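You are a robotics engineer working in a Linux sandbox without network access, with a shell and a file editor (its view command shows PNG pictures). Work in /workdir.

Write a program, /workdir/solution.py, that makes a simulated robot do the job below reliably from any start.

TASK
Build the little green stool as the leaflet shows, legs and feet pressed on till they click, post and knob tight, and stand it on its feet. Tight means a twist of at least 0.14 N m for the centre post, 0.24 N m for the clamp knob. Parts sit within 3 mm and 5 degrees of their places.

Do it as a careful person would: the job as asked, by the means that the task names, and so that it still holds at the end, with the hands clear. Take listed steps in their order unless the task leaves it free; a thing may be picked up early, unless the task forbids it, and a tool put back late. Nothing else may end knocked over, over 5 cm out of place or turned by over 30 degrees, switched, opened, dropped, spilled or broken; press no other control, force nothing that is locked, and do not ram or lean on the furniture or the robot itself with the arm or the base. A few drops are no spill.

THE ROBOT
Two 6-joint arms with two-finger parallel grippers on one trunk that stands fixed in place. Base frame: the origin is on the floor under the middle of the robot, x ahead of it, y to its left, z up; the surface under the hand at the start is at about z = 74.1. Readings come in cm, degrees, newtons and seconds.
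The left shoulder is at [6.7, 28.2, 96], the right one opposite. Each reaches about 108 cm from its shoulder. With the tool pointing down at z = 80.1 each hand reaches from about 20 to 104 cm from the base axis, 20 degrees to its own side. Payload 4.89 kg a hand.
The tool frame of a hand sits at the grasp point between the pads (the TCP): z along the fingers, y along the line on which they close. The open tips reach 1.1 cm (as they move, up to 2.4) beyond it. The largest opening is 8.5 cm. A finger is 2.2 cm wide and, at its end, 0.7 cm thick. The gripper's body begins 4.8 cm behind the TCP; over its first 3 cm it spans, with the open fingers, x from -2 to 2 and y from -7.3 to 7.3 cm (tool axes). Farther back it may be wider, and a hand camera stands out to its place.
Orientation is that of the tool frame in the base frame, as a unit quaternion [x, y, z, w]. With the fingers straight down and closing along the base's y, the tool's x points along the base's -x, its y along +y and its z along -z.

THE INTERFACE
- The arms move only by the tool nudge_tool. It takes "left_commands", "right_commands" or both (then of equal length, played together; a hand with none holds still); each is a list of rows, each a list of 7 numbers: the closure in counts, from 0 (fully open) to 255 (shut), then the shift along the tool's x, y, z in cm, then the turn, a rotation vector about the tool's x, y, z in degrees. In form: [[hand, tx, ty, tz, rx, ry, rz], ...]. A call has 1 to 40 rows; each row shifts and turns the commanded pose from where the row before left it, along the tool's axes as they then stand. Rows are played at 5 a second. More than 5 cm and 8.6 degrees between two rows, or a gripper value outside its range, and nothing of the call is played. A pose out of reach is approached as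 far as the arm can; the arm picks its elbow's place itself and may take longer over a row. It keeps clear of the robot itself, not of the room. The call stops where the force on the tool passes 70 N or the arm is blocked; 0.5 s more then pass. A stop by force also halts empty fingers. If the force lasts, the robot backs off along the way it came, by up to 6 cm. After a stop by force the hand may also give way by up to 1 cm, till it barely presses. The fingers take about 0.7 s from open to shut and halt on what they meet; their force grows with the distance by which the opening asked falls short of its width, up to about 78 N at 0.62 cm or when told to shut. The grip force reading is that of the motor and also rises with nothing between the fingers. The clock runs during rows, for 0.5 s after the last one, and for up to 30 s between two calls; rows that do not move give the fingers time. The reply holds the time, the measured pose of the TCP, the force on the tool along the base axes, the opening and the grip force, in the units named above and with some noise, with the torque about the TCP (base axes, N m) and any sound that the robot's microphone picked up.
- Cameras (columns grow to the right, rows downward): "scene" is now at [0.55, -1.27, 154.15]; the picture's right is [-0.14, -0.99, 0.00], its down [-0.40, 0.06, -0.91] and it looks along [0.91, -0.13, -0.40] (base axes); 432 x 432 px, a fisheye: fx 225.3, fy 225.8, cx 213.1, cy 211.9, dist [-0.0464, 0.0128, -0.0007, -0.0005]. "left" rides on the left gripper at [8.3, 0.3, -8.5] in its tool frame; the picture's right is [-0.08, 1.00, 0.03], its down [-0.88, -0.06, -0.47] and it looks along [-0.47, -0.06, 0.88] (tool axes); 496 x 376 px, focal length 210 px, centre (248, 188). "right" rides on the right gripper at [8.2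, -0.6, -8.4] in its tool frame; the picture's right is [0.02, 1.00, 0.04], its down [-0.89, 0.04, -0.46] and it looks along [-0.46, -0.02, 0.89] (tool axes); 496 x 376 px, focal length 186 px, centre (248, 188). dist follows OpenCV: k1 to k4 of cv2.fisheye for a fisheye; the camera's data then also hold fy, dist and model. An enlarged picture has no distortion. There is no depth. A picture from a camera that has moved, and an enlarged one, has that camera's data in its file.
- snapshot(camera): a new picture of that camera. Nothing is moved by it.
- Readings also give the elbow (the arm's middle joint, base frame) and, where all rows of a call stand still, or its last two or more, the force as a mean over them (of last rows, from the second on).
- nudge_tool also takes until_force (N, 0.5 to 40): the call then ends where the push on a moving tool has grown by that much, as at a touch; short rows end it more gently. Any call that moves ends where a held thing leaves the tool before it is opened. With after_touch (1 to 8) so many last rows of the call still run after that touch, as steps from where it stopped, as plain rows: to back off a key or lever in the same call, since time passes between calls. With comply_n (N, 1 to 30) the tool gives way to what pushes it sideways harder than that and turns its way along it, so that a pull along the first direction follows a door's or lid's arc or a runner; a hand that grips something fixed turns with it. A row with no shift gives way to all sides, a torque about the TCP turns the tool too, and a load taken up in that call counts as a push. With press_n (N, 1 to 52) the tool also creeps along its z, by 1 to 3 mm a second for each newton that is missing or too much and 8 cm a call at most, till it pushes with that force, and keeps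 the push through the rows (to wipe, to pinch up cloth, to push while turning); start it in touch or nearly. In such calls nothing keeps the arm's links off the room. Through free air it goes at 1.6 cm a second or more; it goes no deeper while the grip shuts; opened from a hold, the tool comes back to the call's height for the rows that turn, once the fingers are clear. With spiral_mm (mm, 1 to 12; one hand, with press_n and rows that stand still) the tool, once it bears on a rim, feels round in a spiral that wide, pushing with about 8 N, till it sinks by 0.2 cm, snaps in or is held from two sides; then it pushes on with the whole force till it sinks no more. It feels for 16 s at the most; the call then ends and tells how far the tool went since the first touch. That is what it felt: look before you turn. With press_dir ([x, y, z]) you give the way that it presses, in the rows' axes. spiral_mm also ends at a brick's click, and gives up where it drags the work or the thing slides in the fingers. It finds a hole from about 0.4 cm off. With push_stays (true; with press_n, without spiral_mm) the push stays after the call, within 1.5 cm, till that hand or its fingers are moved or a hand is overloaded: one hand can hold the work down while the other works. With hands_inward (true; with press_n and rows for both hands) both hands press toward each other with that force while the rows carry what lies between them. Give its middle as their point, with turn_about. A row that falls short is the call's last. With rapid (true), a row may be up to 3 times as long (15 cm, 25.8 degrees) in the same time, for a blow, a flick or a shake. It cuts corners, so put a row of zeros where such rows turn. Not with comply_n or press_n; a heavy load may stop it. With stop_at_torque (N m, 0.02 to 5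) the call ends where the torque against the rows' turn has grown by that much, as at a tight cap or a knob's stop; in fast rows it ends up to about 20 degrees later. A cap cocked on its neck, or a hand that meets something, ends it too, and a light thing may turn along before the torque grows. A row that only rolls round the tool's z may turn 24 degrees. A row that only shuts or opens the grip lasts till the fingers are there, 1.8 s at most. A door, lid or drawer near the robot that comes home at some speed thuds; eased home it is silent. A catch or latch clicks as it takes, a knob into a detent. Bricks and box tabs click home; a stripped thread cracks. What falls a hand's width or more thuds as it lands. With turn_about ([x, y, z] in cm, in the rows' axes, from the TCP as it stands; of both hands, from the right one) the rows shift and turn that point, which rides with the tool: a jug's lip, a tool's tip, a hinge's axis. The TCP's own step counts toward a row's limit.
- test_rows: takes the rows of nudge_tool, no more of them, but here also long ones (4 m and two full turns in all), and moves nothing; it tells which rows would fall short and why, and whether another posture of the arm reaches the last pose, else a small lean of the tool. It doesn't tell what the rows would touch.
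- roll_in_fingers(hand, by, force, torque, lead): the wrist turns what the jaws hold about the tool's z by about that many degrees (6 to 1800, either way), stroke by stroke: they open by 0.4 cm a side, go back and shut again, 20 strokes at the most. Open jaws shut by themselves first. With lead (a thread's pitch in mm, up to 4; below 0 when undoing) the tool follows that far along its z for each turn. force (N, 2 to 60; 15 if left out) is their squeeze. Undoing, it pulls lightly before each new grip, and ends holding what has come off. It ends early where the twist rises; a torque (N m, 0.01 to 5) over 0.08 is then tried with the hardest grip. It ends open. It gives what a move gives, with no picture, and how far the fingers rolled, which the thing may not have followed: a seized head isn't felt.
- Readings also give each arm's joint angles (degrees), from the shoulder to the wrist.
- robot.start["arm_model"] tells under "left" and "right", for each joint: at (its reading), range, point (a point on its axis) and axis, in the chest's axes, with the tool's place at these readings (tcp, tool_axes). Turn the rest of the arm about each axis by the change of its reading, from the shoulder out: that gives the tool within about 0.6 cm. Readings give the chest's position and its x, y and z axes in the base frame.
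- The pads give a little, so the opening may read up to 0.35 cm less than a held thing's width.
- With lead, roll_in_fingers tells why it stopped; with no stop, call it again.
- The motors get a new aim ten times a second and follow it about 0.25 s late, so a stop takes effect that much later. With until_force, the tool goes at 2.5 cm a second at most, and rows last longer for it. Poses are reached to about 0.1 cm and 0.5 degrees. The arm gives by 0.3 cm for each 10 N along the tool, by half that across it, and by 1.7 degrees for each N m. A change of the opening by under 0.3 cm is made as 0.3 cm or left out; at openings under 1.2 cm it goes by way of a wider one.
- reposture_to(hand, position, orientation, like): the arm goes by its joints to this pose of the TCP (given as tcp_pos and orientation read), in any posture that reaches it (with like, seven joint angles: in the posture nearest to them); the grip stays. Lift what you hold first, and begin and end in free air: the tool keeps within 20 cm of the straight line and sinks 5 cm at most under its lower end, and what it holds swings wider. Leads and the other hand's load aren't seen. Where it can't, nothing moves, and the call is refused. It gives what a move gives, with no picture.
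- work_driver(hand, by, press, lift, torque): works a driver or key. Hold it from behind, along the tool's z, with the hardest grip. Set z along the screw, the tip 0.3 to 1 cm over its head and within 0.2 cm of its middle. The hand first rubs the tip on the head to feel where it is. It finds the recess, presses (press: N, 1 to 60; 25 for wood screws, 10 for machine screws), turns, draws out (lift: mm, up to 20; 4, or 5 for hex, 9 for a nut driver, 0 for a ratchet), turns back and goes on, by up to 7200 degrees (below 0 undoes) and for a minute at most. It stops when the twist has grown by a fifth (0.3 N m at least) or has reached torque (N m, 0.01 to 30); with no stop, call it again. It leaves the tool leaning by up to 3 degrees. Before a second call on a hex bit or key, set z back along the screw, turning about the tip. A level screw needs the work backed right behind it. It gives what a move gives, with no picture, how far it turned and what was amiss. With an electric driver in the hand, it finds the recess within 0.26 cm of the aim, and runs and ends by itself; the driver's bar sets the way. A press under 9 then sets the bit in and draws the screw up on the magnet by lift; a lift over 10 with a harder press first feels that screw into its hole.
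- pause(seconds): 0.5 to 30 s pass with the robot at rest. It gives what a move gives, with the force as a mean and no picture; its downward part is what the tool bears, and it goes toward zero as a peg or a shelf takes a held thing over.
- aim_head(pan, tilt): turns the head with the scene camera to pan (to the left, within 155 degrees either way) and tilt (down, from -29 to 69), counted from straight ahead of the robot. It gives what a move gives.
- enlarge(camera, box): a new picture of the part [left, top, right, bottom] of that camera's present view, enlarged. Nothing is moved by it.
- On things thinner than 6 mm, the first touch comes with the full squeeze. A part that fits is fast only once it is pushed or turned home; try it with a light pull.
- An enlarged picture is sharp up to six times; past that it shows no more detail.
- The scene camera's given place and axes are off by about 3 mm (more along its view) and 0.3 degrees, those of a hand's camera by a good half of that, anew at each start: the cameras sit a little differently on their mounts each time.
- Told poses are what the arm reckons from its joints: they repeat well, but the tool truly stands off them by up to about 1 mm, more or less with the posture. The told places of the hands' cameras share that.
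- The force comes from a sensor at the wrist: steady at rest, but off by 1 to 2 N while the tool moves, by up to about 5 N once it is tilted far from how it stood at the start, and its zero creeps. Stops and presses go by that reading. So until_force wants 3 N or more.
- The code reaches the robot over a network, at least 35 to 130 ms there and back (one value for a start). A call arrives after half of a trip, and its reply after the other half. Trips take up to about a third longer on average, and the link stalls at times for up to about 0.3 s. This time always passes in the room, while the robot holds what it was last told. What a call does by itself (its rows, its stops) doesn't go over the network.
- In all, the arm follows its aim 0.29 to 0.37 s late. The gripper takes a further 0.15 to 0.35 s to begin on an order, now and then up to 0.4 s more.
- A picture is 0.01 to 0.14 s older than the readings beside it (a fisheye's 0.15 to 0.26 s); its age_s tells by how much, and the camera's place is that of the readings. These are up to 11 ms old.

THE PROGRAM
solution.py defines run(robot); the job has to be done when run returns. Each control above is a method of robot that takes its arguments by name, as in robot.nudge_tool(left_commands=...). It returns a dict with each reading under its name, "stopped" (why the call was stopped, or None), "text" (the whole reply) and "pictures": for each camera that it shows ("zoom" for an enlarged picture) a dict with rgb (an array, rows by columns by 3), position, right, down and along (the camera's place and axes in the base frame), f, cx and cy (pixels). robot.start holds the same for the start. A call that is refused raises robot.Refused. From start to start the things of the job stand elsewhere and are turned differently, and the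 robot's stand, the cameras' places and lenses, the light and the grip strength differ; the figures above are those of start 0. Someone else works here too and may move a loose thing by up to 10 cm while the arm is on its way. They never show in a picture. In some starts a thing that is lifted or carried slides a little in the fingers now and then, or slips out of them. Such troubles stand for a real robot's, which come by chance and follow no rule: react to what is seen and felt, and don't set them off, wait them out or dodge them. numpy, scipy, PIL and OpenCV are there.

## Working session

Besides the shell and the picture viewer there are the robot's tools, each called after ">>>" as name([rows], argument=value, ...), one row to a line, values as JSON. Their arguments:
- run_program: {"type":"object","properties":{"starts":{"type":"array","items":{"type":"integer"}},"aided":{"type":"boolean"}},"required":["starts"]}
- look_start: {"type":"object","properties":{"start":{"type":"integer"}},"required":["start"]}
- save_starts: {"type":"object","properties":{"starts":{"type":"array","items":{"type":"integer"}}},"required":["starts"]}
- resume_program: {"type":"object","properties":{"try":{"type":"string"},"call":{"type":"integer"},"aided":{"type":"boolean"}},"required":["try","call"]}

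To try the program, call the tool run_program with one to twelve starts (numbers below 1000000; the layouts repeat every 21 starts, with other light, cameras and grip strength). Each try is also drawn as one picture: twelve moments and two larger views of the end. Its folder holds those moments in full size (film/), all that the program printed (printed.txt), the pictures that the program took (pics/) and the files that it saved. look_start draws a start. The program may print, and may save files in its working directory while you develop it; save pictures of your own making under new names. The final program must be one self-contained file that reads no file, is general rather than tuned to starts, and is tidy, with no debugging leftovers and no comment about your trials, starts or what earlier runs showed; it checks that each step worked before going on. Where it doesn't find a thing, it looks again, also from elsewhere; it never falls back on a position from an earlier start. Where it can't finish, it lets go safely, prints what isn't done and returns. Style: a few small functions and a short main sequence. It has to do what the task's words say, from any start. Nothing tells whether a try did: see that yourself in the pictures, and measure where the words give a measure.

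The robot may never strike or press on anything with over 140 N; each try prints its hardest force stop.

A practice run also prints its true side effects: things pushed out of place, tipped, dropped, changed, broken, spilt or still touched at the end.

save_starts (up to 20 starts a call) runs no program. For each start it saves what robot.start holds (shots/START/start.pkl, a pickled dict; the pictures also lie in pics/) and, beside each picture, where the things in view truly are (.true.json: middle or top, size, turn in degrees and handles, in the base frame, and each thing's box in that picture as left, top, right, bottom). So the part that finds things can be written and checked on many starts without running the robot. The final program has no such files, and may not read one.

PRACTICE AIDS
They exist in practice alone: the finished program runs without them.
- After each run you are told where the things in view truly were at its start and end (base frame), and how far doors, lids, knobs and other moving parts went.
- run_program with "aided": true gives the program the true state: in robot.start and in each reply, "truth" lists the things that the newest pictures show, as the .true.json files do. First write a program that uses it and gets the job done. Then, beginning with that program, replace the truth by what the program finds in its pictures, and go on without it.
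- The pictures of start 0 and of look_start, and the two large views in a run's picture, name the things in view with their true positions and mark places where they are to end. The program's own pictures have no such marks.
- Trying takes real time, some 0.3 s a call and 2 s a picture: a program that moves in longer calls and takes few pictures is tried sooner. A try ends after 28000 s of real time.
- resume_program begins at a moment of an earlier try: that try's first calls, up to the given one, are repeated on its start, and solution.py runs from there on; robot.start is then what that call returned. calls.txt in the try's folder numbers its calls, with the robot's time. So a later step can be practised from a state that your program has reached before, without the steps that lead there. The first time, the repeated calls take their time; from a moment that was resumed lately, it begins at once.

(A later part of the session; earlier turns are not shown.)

```bash
cd /workdir && cat src/60*.py src/70*.py
```

```text
# ---------------------------------------------------------------- planning

TIPS = 2.26
# For a grip from above: the heights of the fingertips and of the grip's middle on the part.
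GRIP = dict(seat=(2.45, 3.2), brace=(0.2, 0.8), post=(4.4, 6.0), leg=(9.8, 12.0), knob=(0.4, 1.2), foot=(0.35, 1.3))
WIDTH = dict(seat=4.05, brace=3.9, post=2.55, leg=3.0, knob=3.35, foot=3.35)
SLACK = 1.8
SLANT = dict(seat=0, brace=25, post=10, leg=25, knob=10, foot=27)


def cheapest(options, surcharge, wanted):
    """Of options (cost, ...), the one whose cost and surcharge add up to the least."""
    best, least = None, np.inf
    for cost, *option in sorted(options, key=lambda option: option[0]):
        if cost >= least:
            break
        cost += surcharge(*option)
        if cost < least:
            best, least = option, cost
    if best is None:
        raise Failed(f'there is no way to {wanted}')
    return best


class Obstacles:
    """Things to keep clear of."""

    def __init__(self, parts):
        self.hulls = [np.unique(ConvexHull(body).equations.round(5), axis=0).T
                      for part in parts for body in part.solids()]

    def cost(self, balls):
        margin = min(((balls[:, :3] @ hull[:3] + hull[3]).max(1) - balls[:, 3]).min() for hull in self.hulls)
        return 5 * max(1 - margin, 0) ** 2 if margin > -0.8 else np.inf

    def arm_cost(self, arm, poses, width):
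        """What it costs an arm to pass through these poses: nothing where it has room."""
        if not all(arm.reaches(T, 0.3) for T in poses):
            return np.inf
        rolls = np.array([arm.posture(T)[0][3] for T in poses])
        if np.any(np.abs(np.diff(rolls)) > 120):
            return np.inf
        return np.abs(rolls).max() / 600 + self.cost(np.vstack([arm.balls(T, width) for T in poses]))


def straight_grasps(part):
    """Ways to take a part from straight above: cost, the grip's middle, how far the tips may go past it."""
    kind = part.kind
    if not part.upright:
        down = np.cross(part.axis, np.cross(part.axis, Z))
        shares = (0.3, 0.17, 0.4, 0.5, 0.7, 0.87) if kind in ('leg', 'post') else (0.45,)
        return [(3 * abs(share - 0.3) + 0.2 * (way > 0),
                 pose(part.point(share * LENGTH[kind] * Z), frame(down, way * part.axis)), WIDTH[kind] / 2 - 0.25)
                for share in shares for way in (-1, 1)]
    part, (tips, middle) = part if part.axis[2] > 0 else part.reversed(), GRIP[kind]
    spots = [(0, (0, 0), yaw) for yaw in range(0, 360, 180 if kind == 'brace' else 20) if kind != 'seat']
    spots += [(1, at[:2], yaw) for at in part.vacant('leg') for yaw in heading(at) + np.arange(-45, 315, 45)
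              if kind == 'seat' or kind == 'brace' and abs(turn(Z, yaw)[:, 1] @ at) < 1]
    return [(cost, pose(part.point([*spot, middle]), part.pose[:3, :3] @ turn(Z, yaw) @ DOWN), middle - tips)
            for cost, spot, yaw in spots]


def grasps(part):
    """Ways to close on a part, straight, slanted, skewed or from one side: cost, the tool's pose, the opening."""
    found, straight, rod = [], straight_grasps(part), part.kind in ('leg', 'post') and not part.upright
    variants = [(0, aside) for aside in (0, 0.55, -0.55)] + rod * [(0, 1.2), (0, -1.2), (22, 0), (-22, 0), (42, 0), (-42, 0)]
    for pitch, lean, (skew, aside) in itertools.product((0, 9, -9, 20, -20, 32, -32, 44, -44),
                                                        (0, 8, -8, 16, -16) if rod else (0,), variants):
        R = turn(Z, skew) @ turn(Y, pitch) @ turn(X, lean)
        width = WIDTH[part.kind] + SLACK + abs(skew) / 14
        dip = np.abs(R[2, :2]) @ (1.1, width / 2 + 0.7)
        found += [(cost + abs(pitch) / 15 + abs(lean) / 8 + abs(skew) / 7 + 2.5 * aside ** 2,
                   middle @ pose(axes=R) @ pose([0, aside, (depth - dip) / R[2, 2] - TIPS]), width)
                  for cost, middle, depth in straight if depth - dip > (0.35 if rod else 0.15)]
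    return found


def gripped(part, T):
    """The part in the tool's frame, once the pads have brought it to their middle."""
    held = part.carried(inverse(T))
    if part.kind in ('seat', 'brace'):
        return held
    along, axis = (1.5 * Z - held.pose[:3, 3]) @ held.axis, unit(held.axis * (1, 0, 1))
    return held.at(pose((held.pose[:3, 3] + along * held.axis) * (1, 0, 1) - along * axis, frame(axis, Y)))


def fitting_poses(held, place):
    """Poses of the tool that bring what it holds to a place on the seat."""
    return [place @ pose(axes=turn(Z, yaw)) @ inverse(held.pose)
            for yaw in range(0, 360, 180 if held.kind == 'brace' else 15)]


def can_fit(arm, held, places):
    spare = 1 + 0.85 * angle(held.axis, -Z) * (held.kind in ('post', 'knob'))
    centred = held.kind != 'brace' or np.hypot(*held.middle[:2]) < 2
    return centred and angle(held.axis, -Z) < SLANT[held.kind] and any(
        arm.reaches(moved(T, 5 * Z), spare) for place in places for T in fitting_poses(held, place))


def second_grasps(held):
    """Poses, in this tool's frame, in which the other hand can take the part over.

    It takes a part held crosswise by its upper end, and a part held by its lower end crosswise.
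    """
    slant, width, options = angle(held.axis, -Z), WIDTH[held.kind], []
    if 57 < slant < 125:
        tips, middle = GRIP[held.kind]
        options = [backed(pose(held.point(middle * Z), frame(-held.axis, Y) @ turn(Y, pitch)), tips - middle + TIPS + out)
                   for pitch in (0, 18, -18) for out in (0, 0.4, 0.8)]
    elif slant > 150:
        options = [backed(pose(held.point(share * LENGTH[held.kind] * Z), frame(np.cross(held.axis, Y), held.axis)), 1.2)
                   for share in (0.5, 0.65)]
    own = hand_balls(np.eye(4), width)

    def room(other):
        return (np.linalg.norm(own[:, None, :3] - other[:, :3], axis=2) - own[:, 3:] - other[:, 3]).min()

    return [T for T in options if room(hand_balls(T, width + SLACK)) > 0]


def choose_grasp(arms, parts, things, places):
    """One of the parts, and an arm, a pose and an opening to take it with, so that it is soon ready to be fitted."""
    obstacles = {part: Obstacles([thing for thing in things if thing is not part] + part.fittings()) for part in parts}

    def surcharge(part, arm, T, width):
        cost = obstacles[part].arm_cost(arm, [moved(T, 0.9 * Z), backed(T, 4), backed(T, 7.5)], width)
        if cost == np.inf or not places:
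            return cost
        held = gripped(part, T)
        if can_fit(arm, held, places):
            return cost
        swung = held.carried(moved(T, Z)).point(np.outer((0, 0.5, 1), Z) * LENGTH[part.kind])
        cost += obstacles[part].cost(np.insert(swung, 3, 0.5, axis=1))
        return cost + (1 if any(can_fit(arm.other, gripped(held, second), places) for second in second_grasps(held)) else 6)

    present = {arm: arm.pose for arm in arms}
    options = [(cost + np.hypot(*(T[:2, 3] - arm.base[:2])) / 50 + min(np.abs(T - present[arm])[:3, :3].max(), 0.3),
                part, arm, T, width) for part in parts for cost, T, width in grasps(part) for arm in arms]
    return cheapest(options, surcharge, f'take a {parts[0].kind}')


class Landing(Obstacles):
    """The bare part of the table, as a place to set things down on."""

    SPOTS = GRID[::3, ::3]

    def __init__(self, parts):
        super().__init__(parts)
        table = next(part for part in parts if part.kind == 'table')
        top = footprint(table.bodies())
        bare = top * (1 - footprint([body for part in parts if part is not table for body in part.solids()]))
        self.free, self.inland = (CELL * ndimage.distance_transform_edt(area)[::3, ::3] for area in (bare, top))
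        self.height = table.middle[2]

    def distance(self, point):
        return np.linalg.norm(self.SPOTS - point[:2], axis=2)

    def put(self, part, spot, lift=0.0):
        rise = self.height + lift - np.vstack(part.solids())[:, 2].min()
        return part.carried(pose([*(spot - part.centre[:2]), rise]))

    def places(self, part, toll):
        """Good places for the part as it is turned, each with its cost; toll is a map of further costs."""
        shape = footprint(self.put(part, (0, 0)).solids(), -18, (109, 109))
        room = cv2.erode(self.free, np.uint8(shape[::3, ::3]))
        cost = toll + 6 * ramp(room, 6, 0) ** 2 + 0.1 * np.maximum(22 - self.inland, 0) + 1e3 * (room < 1.2)
        return [(cost[i, j], self.put(part, self.SPOTS[i, j]))
                for i, j in np.argwhere((cost < 1e3) & (cost == ndimage.minimum_filter(cost, 3)))]


def choose_spot(arm, held, start, others):
    """The pose of the tool that sets its load down on a free spot in good reach of both arms."""
    landing, options, (left, right) = Landing(others), [], arm.rig.arms
    up = -held.axis * np.sign(held.axis[2]) if held.upright else held.axis * held.axis[2] - Z
    for yaw in range(0, 360, 10):
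        axes = turn(Z, yaw) @ frame(up, X).T
        part = held.carried(pose(axes=axes))
        sockets = SOCKETS @ part.pose[:3, :2].T if held.kind == 'seat' else [0]
        toll = sum(weight * np.maximum(landing.distance(shoulder) - 84, 0)
                   for weight, shoulder in [(0.25, left.base)] + [(0.4, right.base - socket) for socket in sockets])
        toll += landing.distance(held.carried(start).centre) / 50 + angle(axes[:, 0], start[:3, 0]) / 150
        options += [(cost, there.pose @ inverse(held.pose)) for cost, there in landing.places(part, toll)]
    return cheapest(options, lambda T: landing.arm_cost(arm, [moved(T, Z), moved(T, 5 * Z)], WIDTH[held.kind] + SLACK),
                    f'set the {held.kind} down')[0]


def choose_meeting(giver, second, seat, others):
    """The giver's pose for a hand-over beside the seat, with both hands leaning inward alike."""
    landing, leaflet = Landing(others), Obstacles([part for part in others if part.kind == 'leaflet'])
    own = frame(Z + second[:3, 2], Z - second[:3, 2])
    middle = pose(axes=frame(-Z, -giver.side * Y) @ own.T) @ pose(-second[:3, 3] / 2)
    away = landing.distance(seat.middle)
    cost = (3 * ramp(away, 23, 12) + 3 * ramp(landing.inland, 22, 6) + 0.5 * ramp(landing.free, 5, 0)
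            + (away + landing.distance(giver.pose[:3, 3]) + np.abs(landing.SPOTS[..., 1])) / 80)
    options = [(cost[i, j], moved(middle, [*landing.SPOTS[i, j], landing.height])) for i, j in np.argwhere(cost < 5)]

    def surcharge(T):
        return sum(leaflet.arm_cost(arm, [moved(grasp, 9 * Z), backed(moved(grasp, 26 * Z), 9)], 5)
                   for arm, grasp in ((giver, T), (giver.other, giver.other.unwound(T @ second))))

    return cheapest(options[::5], surcharge, 'bring the hands together')[0]


def choose_quarter_turn(arms, stool, others):
    """An arm, and the poses in which it takes the stool by a leg and turns it onto its side, or from there upright."""
    landing, options, up, first = Landing(others), [], stool.pose[2, :3], stool.axis[2] > 0.5
    toll = landing.distance(stool.centre) / 15

    def tool_poses(grip, tumble, yaw, end, lift):
        steps = [landing.put(stool.at(pose(axes=turn(Z, f * yaw) @ stool.pose[:3, :3] @ turn(tumble[0], f * tumble[1]))),
                             ((1 - f) * stool.centre + f * end.centre)[:2], lift) for f in np.linspace(0, 1, 13)]
        return [step.pose @ grip for step in [stool, *steps, end]]

    def surcharge(arm, grip, *course):
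        poses = tool_poses(grip, *course)
        cost = landing.arm_cost(arm, [backed(poses[0], 5), *poses, backed(poses[-1], 5)], 5)
        corners = np.vstack(stool.at(inverse(grip)).solids())[::5]
        return cost if cost == np.inf else cost + landing.cost(
            np.insert(np.vstack([placed(T, corners) for T in poses[1:-1]]), 3, 0.8, axis=1))

    for side, yaw in itertools.product((Y, -Y) if first else [np.round(up * (1, 1, 0))], range(-150, 151, 30)):
        new_up = side - 0.096 * Z if first else -Z
        tumble, along = (np.cross(new_up, up), angle(new_up, up)), -unit(side + (0.577 if first else -0.577) * Z)
        grips = [backed(pose(np.array([*socket, 5.9 if first else 6.5]) * stool.scale, frame(along, Z)), 1.1)
                 for socket in SOCKETS if socket @ side[:2] > 0]
        ends = landing.places(stool.at(pose(axes=turn(Z, yaw) @ stool.pose[:3, :3] @ turn(*tumble))), toll)
        options += [(cost + abs(yaw) / 100 + lift / 2 + np.linalg.norm(end.centre - arm.base) / 50,
                     arm, grip, tumble, yaw, end, lift)
                    for (cost, end), arm, grip, lift in itertools.product(ends, arms, grips, (2, 5)) if cost < 9]
    arm, *plan = cheapest(options, surcharge, 'turn the stool over')
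    return arm, tool_poses(*plan)


# ---------------------------------------------------------------- the bench

VANTAGES = (82, 24, 108), (70, 34, 112), (88, 17, 112)
ROUGH = (2, 2, 1, 0, 0, 5)


class Bench:
    """What is known of the table and the things on it, and the looks that keep it up to date."""

    def __init__(self, rig):
        rig.call('aim_head', pan=0, tilt=42)
        self.rig, self.arms, self.vantages = rig, rig.arms, itertools.cycle(VANTAGES)
        self.scene, self.eyes = Camera(rig, 'scene'), {arm: Camera(rig, arm.name, arm) for arm in rig.arms}
        self.centre, self.table = np.array([82.0, -7.0, 75.0]), 74.1
        self.seat, self.fixed, self.loose, self.snags = Part('seat', pose(self.centre), 1.0), [], [], []
        self.calibrated, self.tight = False, set()

    @property
    def others(self):
        return self.fixed + self.loose

    @property
    def things(self):
        return self.others + [self.seat] * all(load.kind != 'seat' for load in self.loads)

    @property
    def loads(self):
        return [arm.held.carried(arm.pose) for arm in self.arms if arm.held]

    def headroom(self, arm, goal):
        """The height at which a hand and its load pass over all that is on the way."""
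        way, top, hang = arm.way(goal), self.table + (4 if self.fixed else 17), 0
        course = np.array([T[:2, 3] for T in way])
        for body in (body for part in self.things if part.kind != 'leaflet' for body in part.solids()):
            if np.linalg.norm(body[:, None, :2] - course, axis=2).min() < 22:
                top = max(top, body[:, 2].max())
        for T in way:
            lows = [hand_balls(T, arm.width) @ (0, 0, 1, -1)]
            lows += [body[:, 2] for body in arm.held.carried(T).solids()] if arm.held else []
            hang = max(hang, T[2, 3] - np.concatenate(lows).min())
        return top + hang + 2

    def travel(self, goals):
        goals = {arm: goal for arm, goal in goals.items() if np.abs(arm.pose - goal).max() > 0.2}
        if goals:
            self.rig.travel(goals, max(self.headroom(arm, goal) for arm, goal in goals.items()))

    def go(self, arm, goal):
        """Takes one hand to a pose, with the other out of its way."""
        if apart(arm.pose, goal) < 3 and np.abs(arm.pose - goal)[:3, :3].max() < 0.25:
            return arm.move(goal)
        self.travel({arm.other: arm.other.rest})
        self.travel({arm: goal})

    def park(self):
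        self.travel({arm: arm.rest for arm in self.arms})

    def overview(self, vantage):
        """Views of the whole table, from the head and from both hands."""
        self.park()
        (x, y, z), middle = vantage, self.centre[1]
        views = [self.scene.look(self.loads, [80, middle + 27 * arm.side, self.table], 33) for arm in self.arms]
        for arm in self.arms:
            arm.width = arm.width if arm.held else OPEN
        self.travel({arm: arm.drawn_in(pose([x, middle + y * arm.side, z], frame(0.45 * arm.side * Y - Z, arm.side * Y)))
                     for arm in self.arms})
        return views + [eye.look(self.loads) for eye in self.eyes.values()]

    def circle(self, point):
        """Views of a point from all round."""
        views = []
        for arm, yaws in zip(self.arms, ((70, -70), (-110, 0, 110))):
            for yaw in yaws:
                self.go(arm, arm.drawn_in(pose(point, turn(Z, yaw)) @ pose([-6, 0, 20 if yaw else 26], DOWN)))
                views.append(self.eyes[arm].look())
        return views

    def feel_table(self):
        """The table's height, from a touch on one of the seat's sockets."""
        obstacles = Obstacles(self.others)
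        poses = [pose(self.seat.point([*socket, 3.6]) + TIPS * Z, turn(Z, yaw) @ DOWN)
                 for socket in SOCKETS for yaw in range(0, 360, 30)]
        arm, T = cheapest([(np.linalg.norm(T[:3, 3] - arm.base) / 20, arm, T) for T in poses for arm in self.arms],
                          lambda arm, T: obstacles.arm_cost(arm, [T, backed(T, 3)], 3), 'touch the seat')
        arm.width = 3.0
        self.go(arm, backed(T, 2.5))
        if not arm.feel(backed(T, -1.2), 5, 0.2):
            raise Failed('the seat was not felt where it was seen')
        height = self.table + arm.pose[2, 3] - T[2, 3] - 0.1
        arm.move(backed(T, 4))
        return height

    def calibrate(self):
        """Finds the seat, and by it the parts' size, the table's height and the cameras' errors."""
        views = self.overview(next(self.vantages))
        guesses = Survey(views, self.table, 1.0).guesses('seat')
        if not guesses:
            raise Failed('the seat is not to be seen')
        seat = fit(guesses[0][1], views, ROUGH, 1.5, calibrate=True)
        views += self.circle(seat.middle)
        seat = fit(seat, views, ROUGH, calibrate=True)
        if seat.quality < 0.5:
            raise Failed('the views of the seat do not agree')
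        self.seat, self.centre, self.table = seat, self.centre if self.fixed else seat.middle, seat.pose[2, 3]
        self.survey(VANTAGES[0])
        self.table = seat.pose[2, 3] = self.feel_table()
        self.seat = fit(seat, views, ON_TABLE, 0.6, calibrate=True)
        self.survey(VANTAGES[0])
        self.calibrated = True

    def survey(self, vantage=None):
        """Finds everything on the table anew."""
        search = Survey(self.overview(vantage or next(self.vantages)), self.table, self.seat.scale)
        self.seat = search.find_seat(self.seat)
        if not self.calibrated:
            with search.without([self.seat]):
                self.fixed = search.surroundings(self.centre)
        self.loose = search.find_loose(self.seat, self.fixed, [load.kind for load in self.loads])

    def find(self, kind):
        """The loose parts of a kind; they are looked for from several places if none is known."""
        for _ in VANTAGES:
            parts = [part for part in self.things if part.kind == kind]
            if parts:
                return parts
            self.survey()
        raise Failed(f'no {kind} is to be seen')

    def close_up(self, camera, part):
        """An enlarged view of a part, in which the other things of its colour are hidden."""
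        radius = 2.3 + np.linalg.norm(np.vstack(part.bodies()) - part.centre, axis=1).max()
        others = self.others if part.kind == 'seat' else self.things + self.seat.fittings()
        alike = [other for other in others if other is not part and TINT.get(other.kind) is TINT[part.kind]]
        return camera.look(alike, part.centre, radius)

    def inspect(self, arm, part, grasp):
        """Two close looks at a part, on the way to taking it."""
        views, aside = [], backed(grasp, 14) @ pose(6 * Y * np.sign((arm.base - grasp[:3, 3]) @ grasp[:3, 1]))
        aside = arm.drawn_in(moved(aside, max(self.headroom(arm, aside) - aside[2, 3], 0) * Z))
        for T in (aside, backed(grasp, 7.5)):
            self.go(arm, T)
            views.append(self.close_up(self.eyes[arm], part))
        seen = refined(part, views, 1.3)
        if fit(seen, views[1:], np.full(6, 0.02), 0.2).quality < 0.3:
            raise Failed(f'the {part.kind} is no longer where it was seen')
        self.seat, *self.loose = (seen if known is part else known for known in [self.seat] + self.loose)
        return seen

    def review_load(self, arm, helpers=()):
        """Looks at how the load lies in the fingers."""
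        load = arm.held.carried(arm.pose)
        views = [self.close_up(camera, load) for camera in (self.eyes[arm], self.scene, *helpers)]
        doubt = np.array((0.3, 0.3, 0.3, 3, 3, 3) if load.kind == 'brace' else (0.03, 0.3, 0.3, 3, 0.2, 0))
        near, far = fit(load, views, doubt, 1.0), fit(load, views, 3 * doubt, 2.2)
        seen = far if far.quality > near.quality + 0.1 else near
        if seen.quality > 0.32:
            arm.held = seen.carried(inverse(arm.pose))

    def seat_views(self, arm):
        return [self.eyes[arm].look(self.loads), self.scene.look(self.loads, self.seat.centre, 18)]

    def review_seat(self, arm):
        """Looks at where the seat is now, past a hand and its load."""
        seat = refined(self.seat, self.seat_views(arm), 1.5)
        if seat.quality < 0.3:
            raise Failed('the seat is no longer where it was seen')
        self.seat = seat
```

```bash
cd /workdir && cat src/80*.py src/90*.py
```

```text
# ---------------------------------------------------------------- handling

def close_on(arm, part):
    """Shuts the fingers, lightly on a rubber foot, and checks that they have the part. Returns it as it is held."""
    held, width = gripped(part, arm.pose), WIDTH[part.kind] * part.scale
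    opening = arm.grip(width - 0.55 if part.kind == 'foot' else 0)
    if arm.empty or not -1.1 < opening - width < 0.6:
        raise Failed(f'the {arm.name} hand missed the {part.kind}')
    return held


def reach_round(bench, arm, part, T):
    """Brings the open fingers down round a part. What stops them short is noted as a snag."""
    arm.move(backed(T, 5.5 if part.upright and LENGTH[part.kind] > 5 else 3.7))
    if arm.feel(T, 5, 0.4) and apart(arm.pose, T) > 0.6 and not part.upright:
        arm.feel(T, 12)
    if apart(arm.pose, T) > 0.8:
        tips = [(0, side * (arm.width / 2 + 0.35), tip_reach(arm.width)) for side in (-1, 1)]
        bench.snags += [Part('snag', pose(tip), 1.0) for tip in placed(arm.pose, tips)]
        raise Failed(f'the fingers met something beside the {part.kind}')


def pick(bench, kind, places=()):
    """Lifts a part of this kind off the table, and returns the arm that holds it."""
    part, arm, T, width = choose_grasp(bench.arms, bench.find(kind), bench.things + bench.snags, places)
    arm.width = max(width, 6.5)
    part = bench.inspect(arm, part, T)
    part, arm, T, width = choose_grasp(bench.arms, [part], bench.things + bench.snags, places)
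    arm.width = width
    bench.go(arm, backed(T, 7.5))
    reach_round(bench, arm, part, T)
    arm.held = close_on(arm, part)
    bench.loose, bench.snags = [other for other in bench.loose if other is not part], []
    arm.move(arm.drawn_in(moved(arm.pose, 4 * Z)), step=1.2)
    return arm


def lower(arm, T):
    """Lowers the load till the table bears it, lets go and draws back. Returns it as it then lies."""
    arm.feel(moved(T, -0.8 * Z), 4 + 3 * (arm.held.kind == 'seat'), 0.2)
    part = arm.held.carried(arm.pose)
    arm.release()
    arm.move(backed(arm.pose, 5))
    return part


def set_down(bench, arm):
    T = choose_spot(arm, arm.held, arm.pose, bench.things)
    bench.go(arm, moved(T, 2.5 * Z))
    part = lower(arm, T)
    if part.kind == 'seat':
        bench.seat = settled(part, bench.table)
    else:
        bench.loose.append(part)


def bring_near(bench):
    """Moves the seat into better reach, if its sockets are too far to be worked on from above."""
    def remoteness(seat):
        return max(np.hypot(*(seat.point(at) - bench.rig.right.base)[:2]) for at in STEPS['leg'])

    seat, arm, T, _ = choose_grasp(bench.arms, [bench.seat], bench.things, ())
    goal = choose_spot(arm, gripped(seat, T), T, bench.others)
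    if remoteness(seat) > max(86, remoteness(seat.carried(goal @ inverse(T))) + 2.5):
        set_down(bench, pick(bench, 'seat'))


def hand_over(bench, giver, places):
    """Passes the load to the other hand, which takes it from another side."""
    taker = giver.other

    def second_grasp():
        options = [(0.1 * rank + 3 * (not can_fit(taker, gripped(giver.held, T), places)), T)
                   for rank, T in enumerate(second_grasps(giver.held))]
        return cheapest(options, lambda T: 0, f'hand the {giver.held.kind} over')[0]

    T = choose_meeting(giver, second_grasp(), bench.seat, bench.others)
    bench.go(giver, moved(T, (bench.headroom(giver, T) - T[2, 3]) * Z))
    taker.width = WIDTH[giver.held.kind] + SLACK
    bench.rig.travel({taker: backed(taker.unwound(giver.pose @ second_grasp()), 9)})
    bench.review_load(giver, [bench.eyes[taker]])
    T = taker.unwound(giver.pose @ second_grasp())
    taker.move(backed(T, 5.5))
    if taker.feel(T, 8, 0.5):
        raise Failed('the hands did not meet as planned')
    taker.held = close_on(taker, giver.held.carried(giver.pose))
    giver.release()
    giver.move(backed(giver.pose, 6))
    return taker


def fetch(bench, kind):
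    """Gets a part of this kind into a hand, held so that it can be fitted."""
    places = [bench.seat.place(at) for at in bench.seat.vacant(kind)]
    arm = next((arm for arm in bench.arms if arm.held), None) or pick(bench, kind, places)
    for _ in range(5):
        bench.review_load(arm)
        if can_fit(arm, arm.held, places):
            return arm
        if second_grasps(arm.held):
            arm = hand_over(bench, arm, places)
        else:
            set_down(bench, arm)
            arm = pick(bench, kind, places)
    raise Failed(f'no good hold on the {kind} was found')


# ---------------------------------------------------------------- fitting

# How far above its place a part first meets what it goes onto, and the twist that makes it tight (N m).
LEAD = dict(post=1.25, leg=3.2, brace=6.25, knob=1.0, foot=1.45)
TIGHT = dict(post=0.14, knob=0.24)
STROKE = 320


def line_up(bench, arm, at):
    """Holds the load just over its place, after a look at both. Returns the tool's pose with the load home."""
    kind, obstacles = arm.held.kind, Obstacles(bench.things)

    def preference(T):
        if kind in TIGHT:
            return abs(arm.posture(T)[0][3] - arm.side * STROKE / 2) / 30
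        return angle(T[:3, 0], (bench.seat.middle - T[:3, 3]) * (1, 1, 0)) / 90 * (kind != 'brace')

    def surcharge(T):
        return obstacles.arm_cost(arm, [moved(T, Z), moved(T, (LEAD[kind] + 1.5) * Z)], WIDTH[kind] + SLACK)

    def best(cost):
        options = [(cost(T), T) for T in fitting_poses(arm.held, bench.seat.place(at))]
        return cheapest(options, surcharge, f'fit the {kind}')[0]

    bench.go(arm, moved(best(preference), (LEAD[kind] + 1.5) * Z))
    bench.review_load(arm)
    bench.review_seat(arm)
    home = best(lambda T: angle(T[:3, 0], arm.pose[:3, 0]))
    arm.move(moved(home, (LEAD[kind] + 0.7) * Z))
    arm.tare()
    return home


def enter(arm, home):
    """Lowers the load, feels round for the way in if it stops on a rim, and tells whether it went in."""
    rim = home[2, 3] + LEAD[arm.held.kind] - min(1.2, 0.4 * LEAD[arm.held.kind])
    arm.feel(moved(home, -0.3 * Z), 5, 0.25)
    if arm.pose[2, 3] > rim:
        arm.press(12, spiral_mm=6)
    return arm.pose[2, 3] < rim


def holds_fast(bench, arm):
    """Lifts the load a little, and tells whether the seat comes along."""
    arm.ease()
    low = arm.pose
    arm.move(moved(low, 1.2 * Z), step=0.5)
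    seen = fit(bench.seat.carried(pose(0.5 * Z)), bench.seat_views(arm), (0.5, 0.5, 1, 2, 2, 5), 1.3)
    arm.move(low, step=0.5)
    return seen.quality < 0.25 or (seen.pose @ inverse(bench.seat.pose) @ low - low)[2, 3] > 0.45


def stroke(arm, held, force):
    """Turns a part clockwise as far as the wrist goes, and tells whether its twist stopped that."""
    count = int(np.clip((arm.side * arm.posture(arm.pose)[0][3] + STROKE / 2) / 8, 1, 40))
    return arm.press(force, [arm.row(spin=-8 * held.axis)] * count, turn_about=held.middle.tolist(),
                     stop_at_torque=0.8 * TIGHT[held.kind])


def screw_on(bench, arm, home):
    """Sets the load on its stud and turns it once round. Tells whether the thread has caught."""
    if arm.held.kind == 'knob':
        arm.feel(home, 4, 0.2)
    elif not enter(arm, home):
        return False
    stroke(arm, arm.held, 10)
    return holds_fast(bench, arm)


def comes_tight(arm, kind):
    """Twists on by degrees, pushing ever harder, and tells whether the twist gets well past the one asked."""
    for force in range(12, 45, 4):
        arm.press(force, [arm.row(), arm.row(spin=1.3 * Z)] + [arm.row()] * 3)
        if arm.strain[1] > 1.3 * TIGHT[kind] + 0.05:
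            return True
    return False


def tighten(bench, kind):
    """Screws a part down, stroke by stroke, till it is tight. The push keeps the seat from turning along."""
    part = Part(kind, bench.seat.place(STEPS[kind][0]), bench.seat.scale)
    T = pose(part.point(GRIP[kind][0] * Z) + (TIPS + 0.2) * Z, DOWN)
    arm = min(bench.arms, key=lambda arm: apart(arm.pose, T) + 100 * (not arm.reaches(T, 1)))
    arm.width = WIDTH[kind] + SLACK
    T = arm.rolls(T, arm.side * STROKE / 2)[-1]
    bench.go(arm, backed(T, 5))
    if arm.feel(T, 5, 0.5):
        raise Failed(f'the fingers did not get round the {kind}')
    for _ in range(12):
        arm.tare()
        tight = stroke(arm, close_on(arm, part), 16) and comes_tight(arm, kind)
        arm.ease()
        arm.release()
        if tight:
            bench.tight.add(kind)
            return arm.move(backed(arm.pose, 5))
        arm.move(*arm.rolls(pose(T[:3, 3], frame(-Z, arm.pose[:3, 0])), arm.side * STROKE / 2))
    raise Failed(f'the {kind} does not come tight')


def push_top(arm, part):
    """Pushes on a part's top with the shut fingertips, and a little harder if it does not click."""
    clicks = arm.rig.clicks
    edge = [-np.clip(8 * arm.pose[2, 0], -1, 1), 0, tip_reach(0)]
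    top = moved(arm.pose, part.point(LENGTH[part.kind] * Z) - placed(arm.pose, edge))
    arm.move(moved(top, 1.5 * Z))
    arm.grip()
    if arm.feel(moved(top, -0.5 * Z)):
        arm.press(52)
        if arm.rig.clicks == clicks:
            arm.rise(-0.45)
        arm.ease()
    arm.move(moved(top, 1.5 * Z))


def press_on(bench, arm, home):
    """Presses the load on till it clicks: a leg in the fingers, a foot or a stubborn leg by its top."""
    clicks, part = arm.rig.clicks, arm.held.carried(home)
    if not enter(arm, home):
        return False
    for force in (30, 52):
        if part.kind == 'leg' and arm.rig.clicks == clicks:
            arm.press(force)
    if arm.rig.clicks == clicks:
        arm.ease()
        arm.release()
        push_top(arm, part)
    if arm.rig.clicks > clicks:
        return True
    arm.grip(WIDTH[part.kind] + SLACK)
    arm.feel(home)
    arm.held = close_on(arm, part)
    return holds_fast(bench, arm)


def lay_on(bench, arm, home):
    """Lowers the brace over the legs, lets go, and presses on two of its arms to feel that it is down."""
    brace = arm.held.carried(home)
    if not enter(arm, home):
        return False
    arm.ease()
    arm.release()
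    ways = [pose(brace.point(LENGTH['brace'] * Z) + tip_reach(arm.width) * Z,
                 frame(-Z, np.cross(bench.seat.pose[:3, :2] @ socket, Z))) for socket in SOCKETS]
    top = min(ways, key=lambda T: abs(arm.posture(T)[0][3] - 0.9 * arm.posture(arm.pose)[0][3]))
    height = arm.pose[2, 3] + 2.5
    arm.move(moved(arm.pose, 2.5 * Z), moved(top, (height - top[2, 3]) * Z))
    arm.feel(moved(top, -0.6 * Z), 15)
    if abs(arm.pose[2, 3] - top[2, 3]) > 0.45:
        raise Failed('the brace does not lie on the post')
    return True


FASTEN = dict(post=screw_on, leg=press_on, brace=lay_on, knob=screw_on, foot=press_on)


def mount(bench, kind):
    """Fetches one part and fits it, at the vacant place that the other arm would reach worst."""
    if len(bench.seat.fitted) < 2 and not bench.loads:
        bring_near(bench)
    arm = fetch(bench, kind)
    at = max((at for at in bench.seat.vacant(kind) if can_fit(arm, arm.held, [bench.seat.place(at)])),
             key=lambda at: np.linalg.norm(bench.seat.point(at) - arm.other.base))
    for _ in range(3):
        done = FASTEN[kind](bench, arm, line_up(bench, arm, at))
        bench.seat.fitted += ((kind, at),) * bool(done)
        arm.ease()
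        if done and arm.held:
            arm.release()
        arm.move(moved(arm.pose, (4 if done else 1.5) * Z))
        if done:
            return
    raise Failed(f'the {kind} did not go on')


def quarter_turn(bench):
    """Takes the stool by a leg and turns it a quarter of the way over."""
    arm, poses = choose_quarter_turn(bench.arms, bench.seat, bench.others)
    arm.width, held = WIDTH['leg'] + SLACK, bench.seat.carried(inverse(poses[0]))
    bench.go(arm, backed(poses[0], 5))
    bench.review_seat(arm)
    if arm.feel(bench.seat.pose @ inverse(held.pose), 6, 0.5) or abs(arm.grip() - WIDTH['leg']) > 0.5:
        raise Failed(f"the {arm.name} hand missed the stool's leg")
    arm.held = held
    arm.move(*poses[1:-1], step=1.0)
    bench.seat = settled(lower(arm, poses[-1]), bench.table)
    bench.survey(VANTAGES[0])


# ---------------------------------------------------------------- the job

def free_hands(bench, keep_parts=False):
    """Opens the empty hands and draws them back, and sets down what the others hold."""
    for arm in bench.arms:
        if not arm.held and arm.pose[2, 3] < bench.table + 32:
            arm.release()
            arm.move(arm.drawn_in(backed(arm.pose, 6)))
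    for arm in bench.arms:
        if arm.held and (arm.held.kind == 'seat' or not keep_parts):
            set_down(bench, arm)


def remaining(bench):
    """What is still to be done, in the leaflet's order: a name, a step and its arguments."""
    steps = [] if bench.calibrated else [('find the parts', Bench.calibrate)]
    for kind in STEPS:
        steps += [(f'fit a {kind}', mount, kind)] * len(bench.seat.vacant(kind))
        if kind in TIGHT and kind not in bench.tight:
            steps.append((f'tighten the {kind}', tighten, kind))
    return steps + ([] if bench.seat.axis[2] < -0.9 else [('stand the stool on its feet', quarter_turn)])


def run(robot):
    bench, mishaps = Bench(Rig(robot)), 0
    while remaining(bench) and mishaps < 7:
        try:
            if mishaps:
                free_hands(bench, keep_parts=mishaps != 4)
                if bench.calibrated:
                    bench.survey()
            for _, step, *arguments in remaining(bench)[:1]:
                step(bench, *arguments)
            mishaps = 0
        except Failed as mishap:
            print(f'Mishap: {mishap}.')
            mishaps += 1
    for step in (free_hands, Bench.park):
        with contextlib.suppress(Failed):
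            step(bench)
    undone = ', '.join(name for name, *_ in remaining(bench))
    print(f'Not done: {undone}.' if undone else 'The stool is built and stands on its feet.')

import time as _time
_LOG = open('log.txt', 'w')
np.set_printoptions(precision=2, suppress=True, linewidth=220)
def log(*a): print(*a, file=_LOG, flush=True)
_call = Rig.call
_T0 = _time.time()
def _logged(s, name, **k):
    s.n = getattr(s, 'n', 0) + 1
    r = _call(s, name, **k)
    extra = [l for l in r['text'].split('\n') if l and not l.startswith(('t:', 'left_', 'right_', 'left joints', 'right joints', 'chest', 'head pan'))]
    if name in ('snapshot', 'enlarge'):
        log('  #%d' % s.n, name, k['camera'])
    else:
        hs = [h for h in ('left', 'right') if h + '_commands' in k or k.get('hand') == h]
        log('  #%d' % s.n, 't%.0f' % r.get('t', 0), {a: b for a, b in k.items() if 'commands' not in a and a != 'press_dir'} or '',
            *[f"{h[0].upper()}{len(k.get(h+'_commands',[]))} {r[h+'_tcp_pos']} F{r[h+'_contact_force']} Mz{r[h+'_moment'][2]} op{r[h+'_opening']}/{r[h+'_gripper_force']:.0f} q7={r[h+'_joint angles'][6]:.0f}" for h in hs],
            *[e[:160].split('; the commanded')[0] for e in extra])
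    return r
Rig.call = _logged
_NAMES={'leg':'stool leg','post':'centre post','knob':'clamp knob','foot':'rubber foot','brace':'cross brace','seat':'stool seat'}
_TH={}
_l2=Rig.call
def _keep(s,name,**k):
    r=_l2(s,name,**k)
    if name in('snapshot','enlarge'):
        th=r.get('truth') or [];th=th['things'] if isinstance(th,dict) else th
        _TH.setdefault('l',[]).extend(th)
    else:_TH['l']=[]
    return r
Rig.call=_keep
def _err(p):
    m=p.middle+p.axis*.95*p.scale*(p.kind=='post');ts=[t for t in _TH.get('l',[]) if t['name']==_NAMES.get(p.kind)]
    s=f'{p.kind} {p.middle} ax{p.axis} q{p.quality:.2f}'
    if ts:
        t=min(ts,key=lambda t:np.linalg.norm(m-t['centre']));s+=f" ERR{m-t['centre']} tilt{angle(p.axis,Z):.0f}/{t['tilt']}"
        if p.kind in('seat','brace'):s+=f" yaw{(heading(p.pose[:3,0])-t['yaw']+90)%180-90:.1f}"
    return s
def _wrap(owner,name,after=None):
    f=owner[name] if isinstance(owner,dict) else getattr(owner,name)
    def w(*a,**k):
        if not after:log('==',name,*[x for x in a if isinstance(x,str)],'real %.0f'%(_time.time()-_T0))
        r=f(*a,**k)
        if after:after(r,*a)
        return r
    if isinstance(owner,dict):owner[name]=w
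    else:setattr(owner,name,w)
_G=globals();_LF=[None]
for _n in 'mount pick set_down hand_over line_up quarter_turn free_hands tighten push_top'.split():_wrap(_G,_n)
def _draw(r,p,views,*a):_LF[0]=(r,views)
_wrap(_G,'fit',_draw)
def _save(b,tag,parts,views):
    ims=[]
    for v in views:
        im=np.clip(v.rgb[:,:,::-1]*1.2,0,255).astype('u1').copy()
        cv2.drawContours(im,cv2.findContours((v.clear<.5).astype('u1'),cv2.RETR_LIST,1)[0],-1,(255,255,0),1)
        for p in parts:
            for u in v.project(v.outline(p.bodies(),v.clear)[0]):cv2.circle(im,tuple(np.int32(u*8+4)),6,(255,0,255),-1,shift=3)
        ims.append(cv2.resize(im,(im.shape[1]*376//im.shape[0],376)))
    cv2.imwrite(f'v{b.rig.n:04d}_{tag}.jpg',np.hstack(ims))
def _rl(r,b,arm,*a):
    log('LOAD',_err(_LF[0][0]),'held',arm.held.pose[:3,3],arm.held.axis);_save(b,'load',[_LF[0][0]],_LF[0][1])
_wrap(Bench,'review_load',_rl)
def _rs(r,b,*a):log('SEAT',_err(b.seat));_save(b,'seat',[b.seat],_LF[0][1])
_wrap(Bench,'review_seat',_rs)
def _in(r,b,*a):log('SEEN',_err(r),'q2 %.2f'%_LF[0][0].quality);_save(b,'seen',[r],_LF[0][1])
_wrap(Bench,'inspect',_in)
def _sv(r,b,*a):
    log('SURVEY table %.2f scale %.3f'%(b.table,b.seat.scale),*['\n     '+_err(p) for p in [b.seat]+b.loose]);_save(b,'survey',b.fixed,_LF[0][1])
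_wrap(Bench,'survey',_sv)
_wrap(_G,'choose_grasp',lambda r,*a:log('GRASP',r[1].name,r[0].kind,r[2][:3,3],r[2][:3,2],'w%.1f'%r[3],'held',gripped(r[0],r[2]).pose[:3,3]))
_wrap(_G,'line_up',lambda r,*a:log('HOME',r[:3,3]))
_print=print
def print(*a,**k):
    _print(*a,**k)
    if not k:log('PRINT',*a)
_wrap(_G,'holds_fast',lambda r,b,*a:(log('FAST',r,_err(_LF[0][0])),_save(b,'fast',[_LF[0][0]],_LF[0][1])))
import pickle as _pk,base64 as _b64
_rem=remaining
def _pp(p):return (p.kind,p.pose,p.scale,p.fitted)
def remaining(b):
    if not b.loads:_pk.dump(dict(seat=_pp(b.seat),fixed=list(map(_pp,b.fixed)),loose=list(map(_pp,b.loose)),tight=b.tight,table=b.table,centre=b.centre,calibrated=b.calibrated,err=[c.error for c in(b.scene,*b.eyes.values())],w=[a.width for a in b.arms]),open('state%04d.pkl'%b.rig.n,'wb'))
    return _rem(b)
_RESUME=None
def _init(r,b,*a):
    if _RESUME:
        d=_pk.loads(_b64.b64decode(_RESUME))
        for c,e in zip((b.scene,*b.eyes.values()),d.pop('err')):c.error=e
        for arm,w in zip(b.arms,d.pop('w')):arm.width=w
        vars(b).update(d);b.seat=Part(*b.seat);b.fixed=[Part(*p) for p in b.fixed];b.loose=[Part(*p) for p in b.loose]
_wrap(Bench,'__init__',_init)
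```

```bash
cd /workdir && ls runs | tail -12; cat c.sh r.sh b.sh ed.py; for s in 5 27 28 39 30 45 14 40; do echo "--- $s"; grep -n "PRINT" runs/020_start$s/log.txt | cut -c1-150 | head -30; done
```

```text
019_start0
019_start1
019_start14
019_start5
020_start14
020_start27
020_start28
020_start30
020_start39
020_start40
020_start45
020_start5
sed -e "s/'turn_about': \[[^]]*\],\? \?//" -e 's/  */ /g' -e 's/(right hand)//;s/(left hand)//' -e 's/the force on the tool changed by as much as was asked/touch/' -e 's/the torque grew by the amount asked/torque/' -e "s/'//g" | grep -v 'enlarge\|snapshot' | cut -c1-${1:-200}
# usage: sh r.sh runs/NNN_startS call [extra.py]
cd /workdir; sh b.sh; echo "_RESUME='$(base64 -w0 $1/state$(printf %04d $2).pkl)'" >> solution.py; [ -n "$3" ] && cat $3 >> solution.py; true
cd /workdir; cat src/[1-9]*.py > solution.py; python -c "import ast;ast.parse(open('solution.py').read())"
def sub(f,a,b):
    import glob;f=glob.glob('/workdir/src/%s*'%f)[0];s=open(f).read();assert s.count(a)==1,(f,s.count(a),a);open(f,'w').write(s.replace(a,b))
def cut(f,a,b,new):
    import glob;f=glob.glob('/workdir/src/%s*'%f)[0];s=open(f).read();assert s.count(a)==1,(f,s.count(a),a);i=s.index(a);j=s.index(b,i) if b else len(s);open(f,'w').write(s[:i]+new+s[j:])
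--- 5
81:PRINT Mishap: the fingers met something beside the post.
579:PRINT Mishap: the foot slipped out of the right hand.
804:PRINT The stool is built and stands on its feet.
--- 27
345:PRINT Mishap: there is no way to take a leg.
378:PRINT Mishap: the left hand missed the leg.
411:PRINT Mishap: the left hand missed the leg.
805:PRINT The stool is built and stands on its feet.
--- 28
332:PRINT Mishap: the leg slipped out of the right hand.
380:PRINT Mishap: the hands did not meet as planned.
412:PRINT Mishap: the hands did not meet as planned.
444:PRINT Mishap: the hands did not meet as planned.
577:PRINT Mishap: the left hand did not get to its place.
889:PRINT The stool is built and stands on its feet.
--- 39
543:PRINT Mishap: the right hand missed the foot.
766:PRINT The stool is built and stands on its feet.
--- 30
698:PRINT The stool is built and stands on its feet.
--- 45
80:PRINT Mishap: the fingers met something beside the post.
131:PRINT Mishap: the hands did not meet as planned.
165:PRINT Mishap: the hands did not meet as planned.
175:PRINT Mishap: the seat is not to be seen.
227:PRINT Mishap: the post is no longer where it was seen.
381:PRINT Mishap: there is no way to fit the leg.
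431:PRINT Mishap: the fingers met something beside the leg.
463:PRINT Mishap: the fingers met something beside the leg.
495:PRINT Mishap: the fingers met something beside the leg.
527:PRINT Mishap: the fingers met something beside the leg.
559:PRINT Mishap: the fingers met something beside the leg.
592:PRINT Mishap: the fingers met something beside the leg.
624:PRINT Mishap: the fingers met something beside the leg.
629:PRINT Not done: fit a leg, fit a leg, fit a leg, fit a brace, fit a knob, tighten the knob, fit a foot, fit a foot, fit a foot, fit a foot, stand 
--- 14
194:PRINT Mishap: the leg slipped out of the left hand.
370:PRINT Mishap: there is no way to take a leg.
398:PRINT Mishap: there is no way to take a leg.
419:PRINT Mishap: there is no way to take a leg.
438:PRINT Mishap: there is no way to take a leg.
463:PRINT Mishap: the leg is no longer where it was seen.
484:PRINT Mishap: there is no way to take a leg.
509:PRINT Mishap: the leg is no longer where it was seen.
514:PRINT Not done: fit a leg, fit a brace, fit a knob, tighten the knob, fit a foot, fit a foot, fit a foot, fit a foot, stand the stool on its feet.
--- 40
99:PRINT Mishap: the fingers met something beside the post.
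180:PRINT Mishap: the post slipped out of the right hand.
346:PRINT Mishap: there is no way to fit the leg.
494:PRINT Mishap: there is no way to hand the leg over.
962:PRINT Mishap: no good hold on the foot was found.
1079:PRINT Mishap: no good hold on the foot was found.
1196:PRINT Mishap: no good hold on the foot was found.
1313:PRINT Mishap: no good hold on the foot was found.
1449:PRINT Mishap: no good hold on the foot was found.
1566:PRINT Mishap: no good hold on the foot was found.
1683:PRINT Mishap: no good hold on the foot was found.
1691:PRINT Not done: fit a foot, stand the stool on its feet.
```

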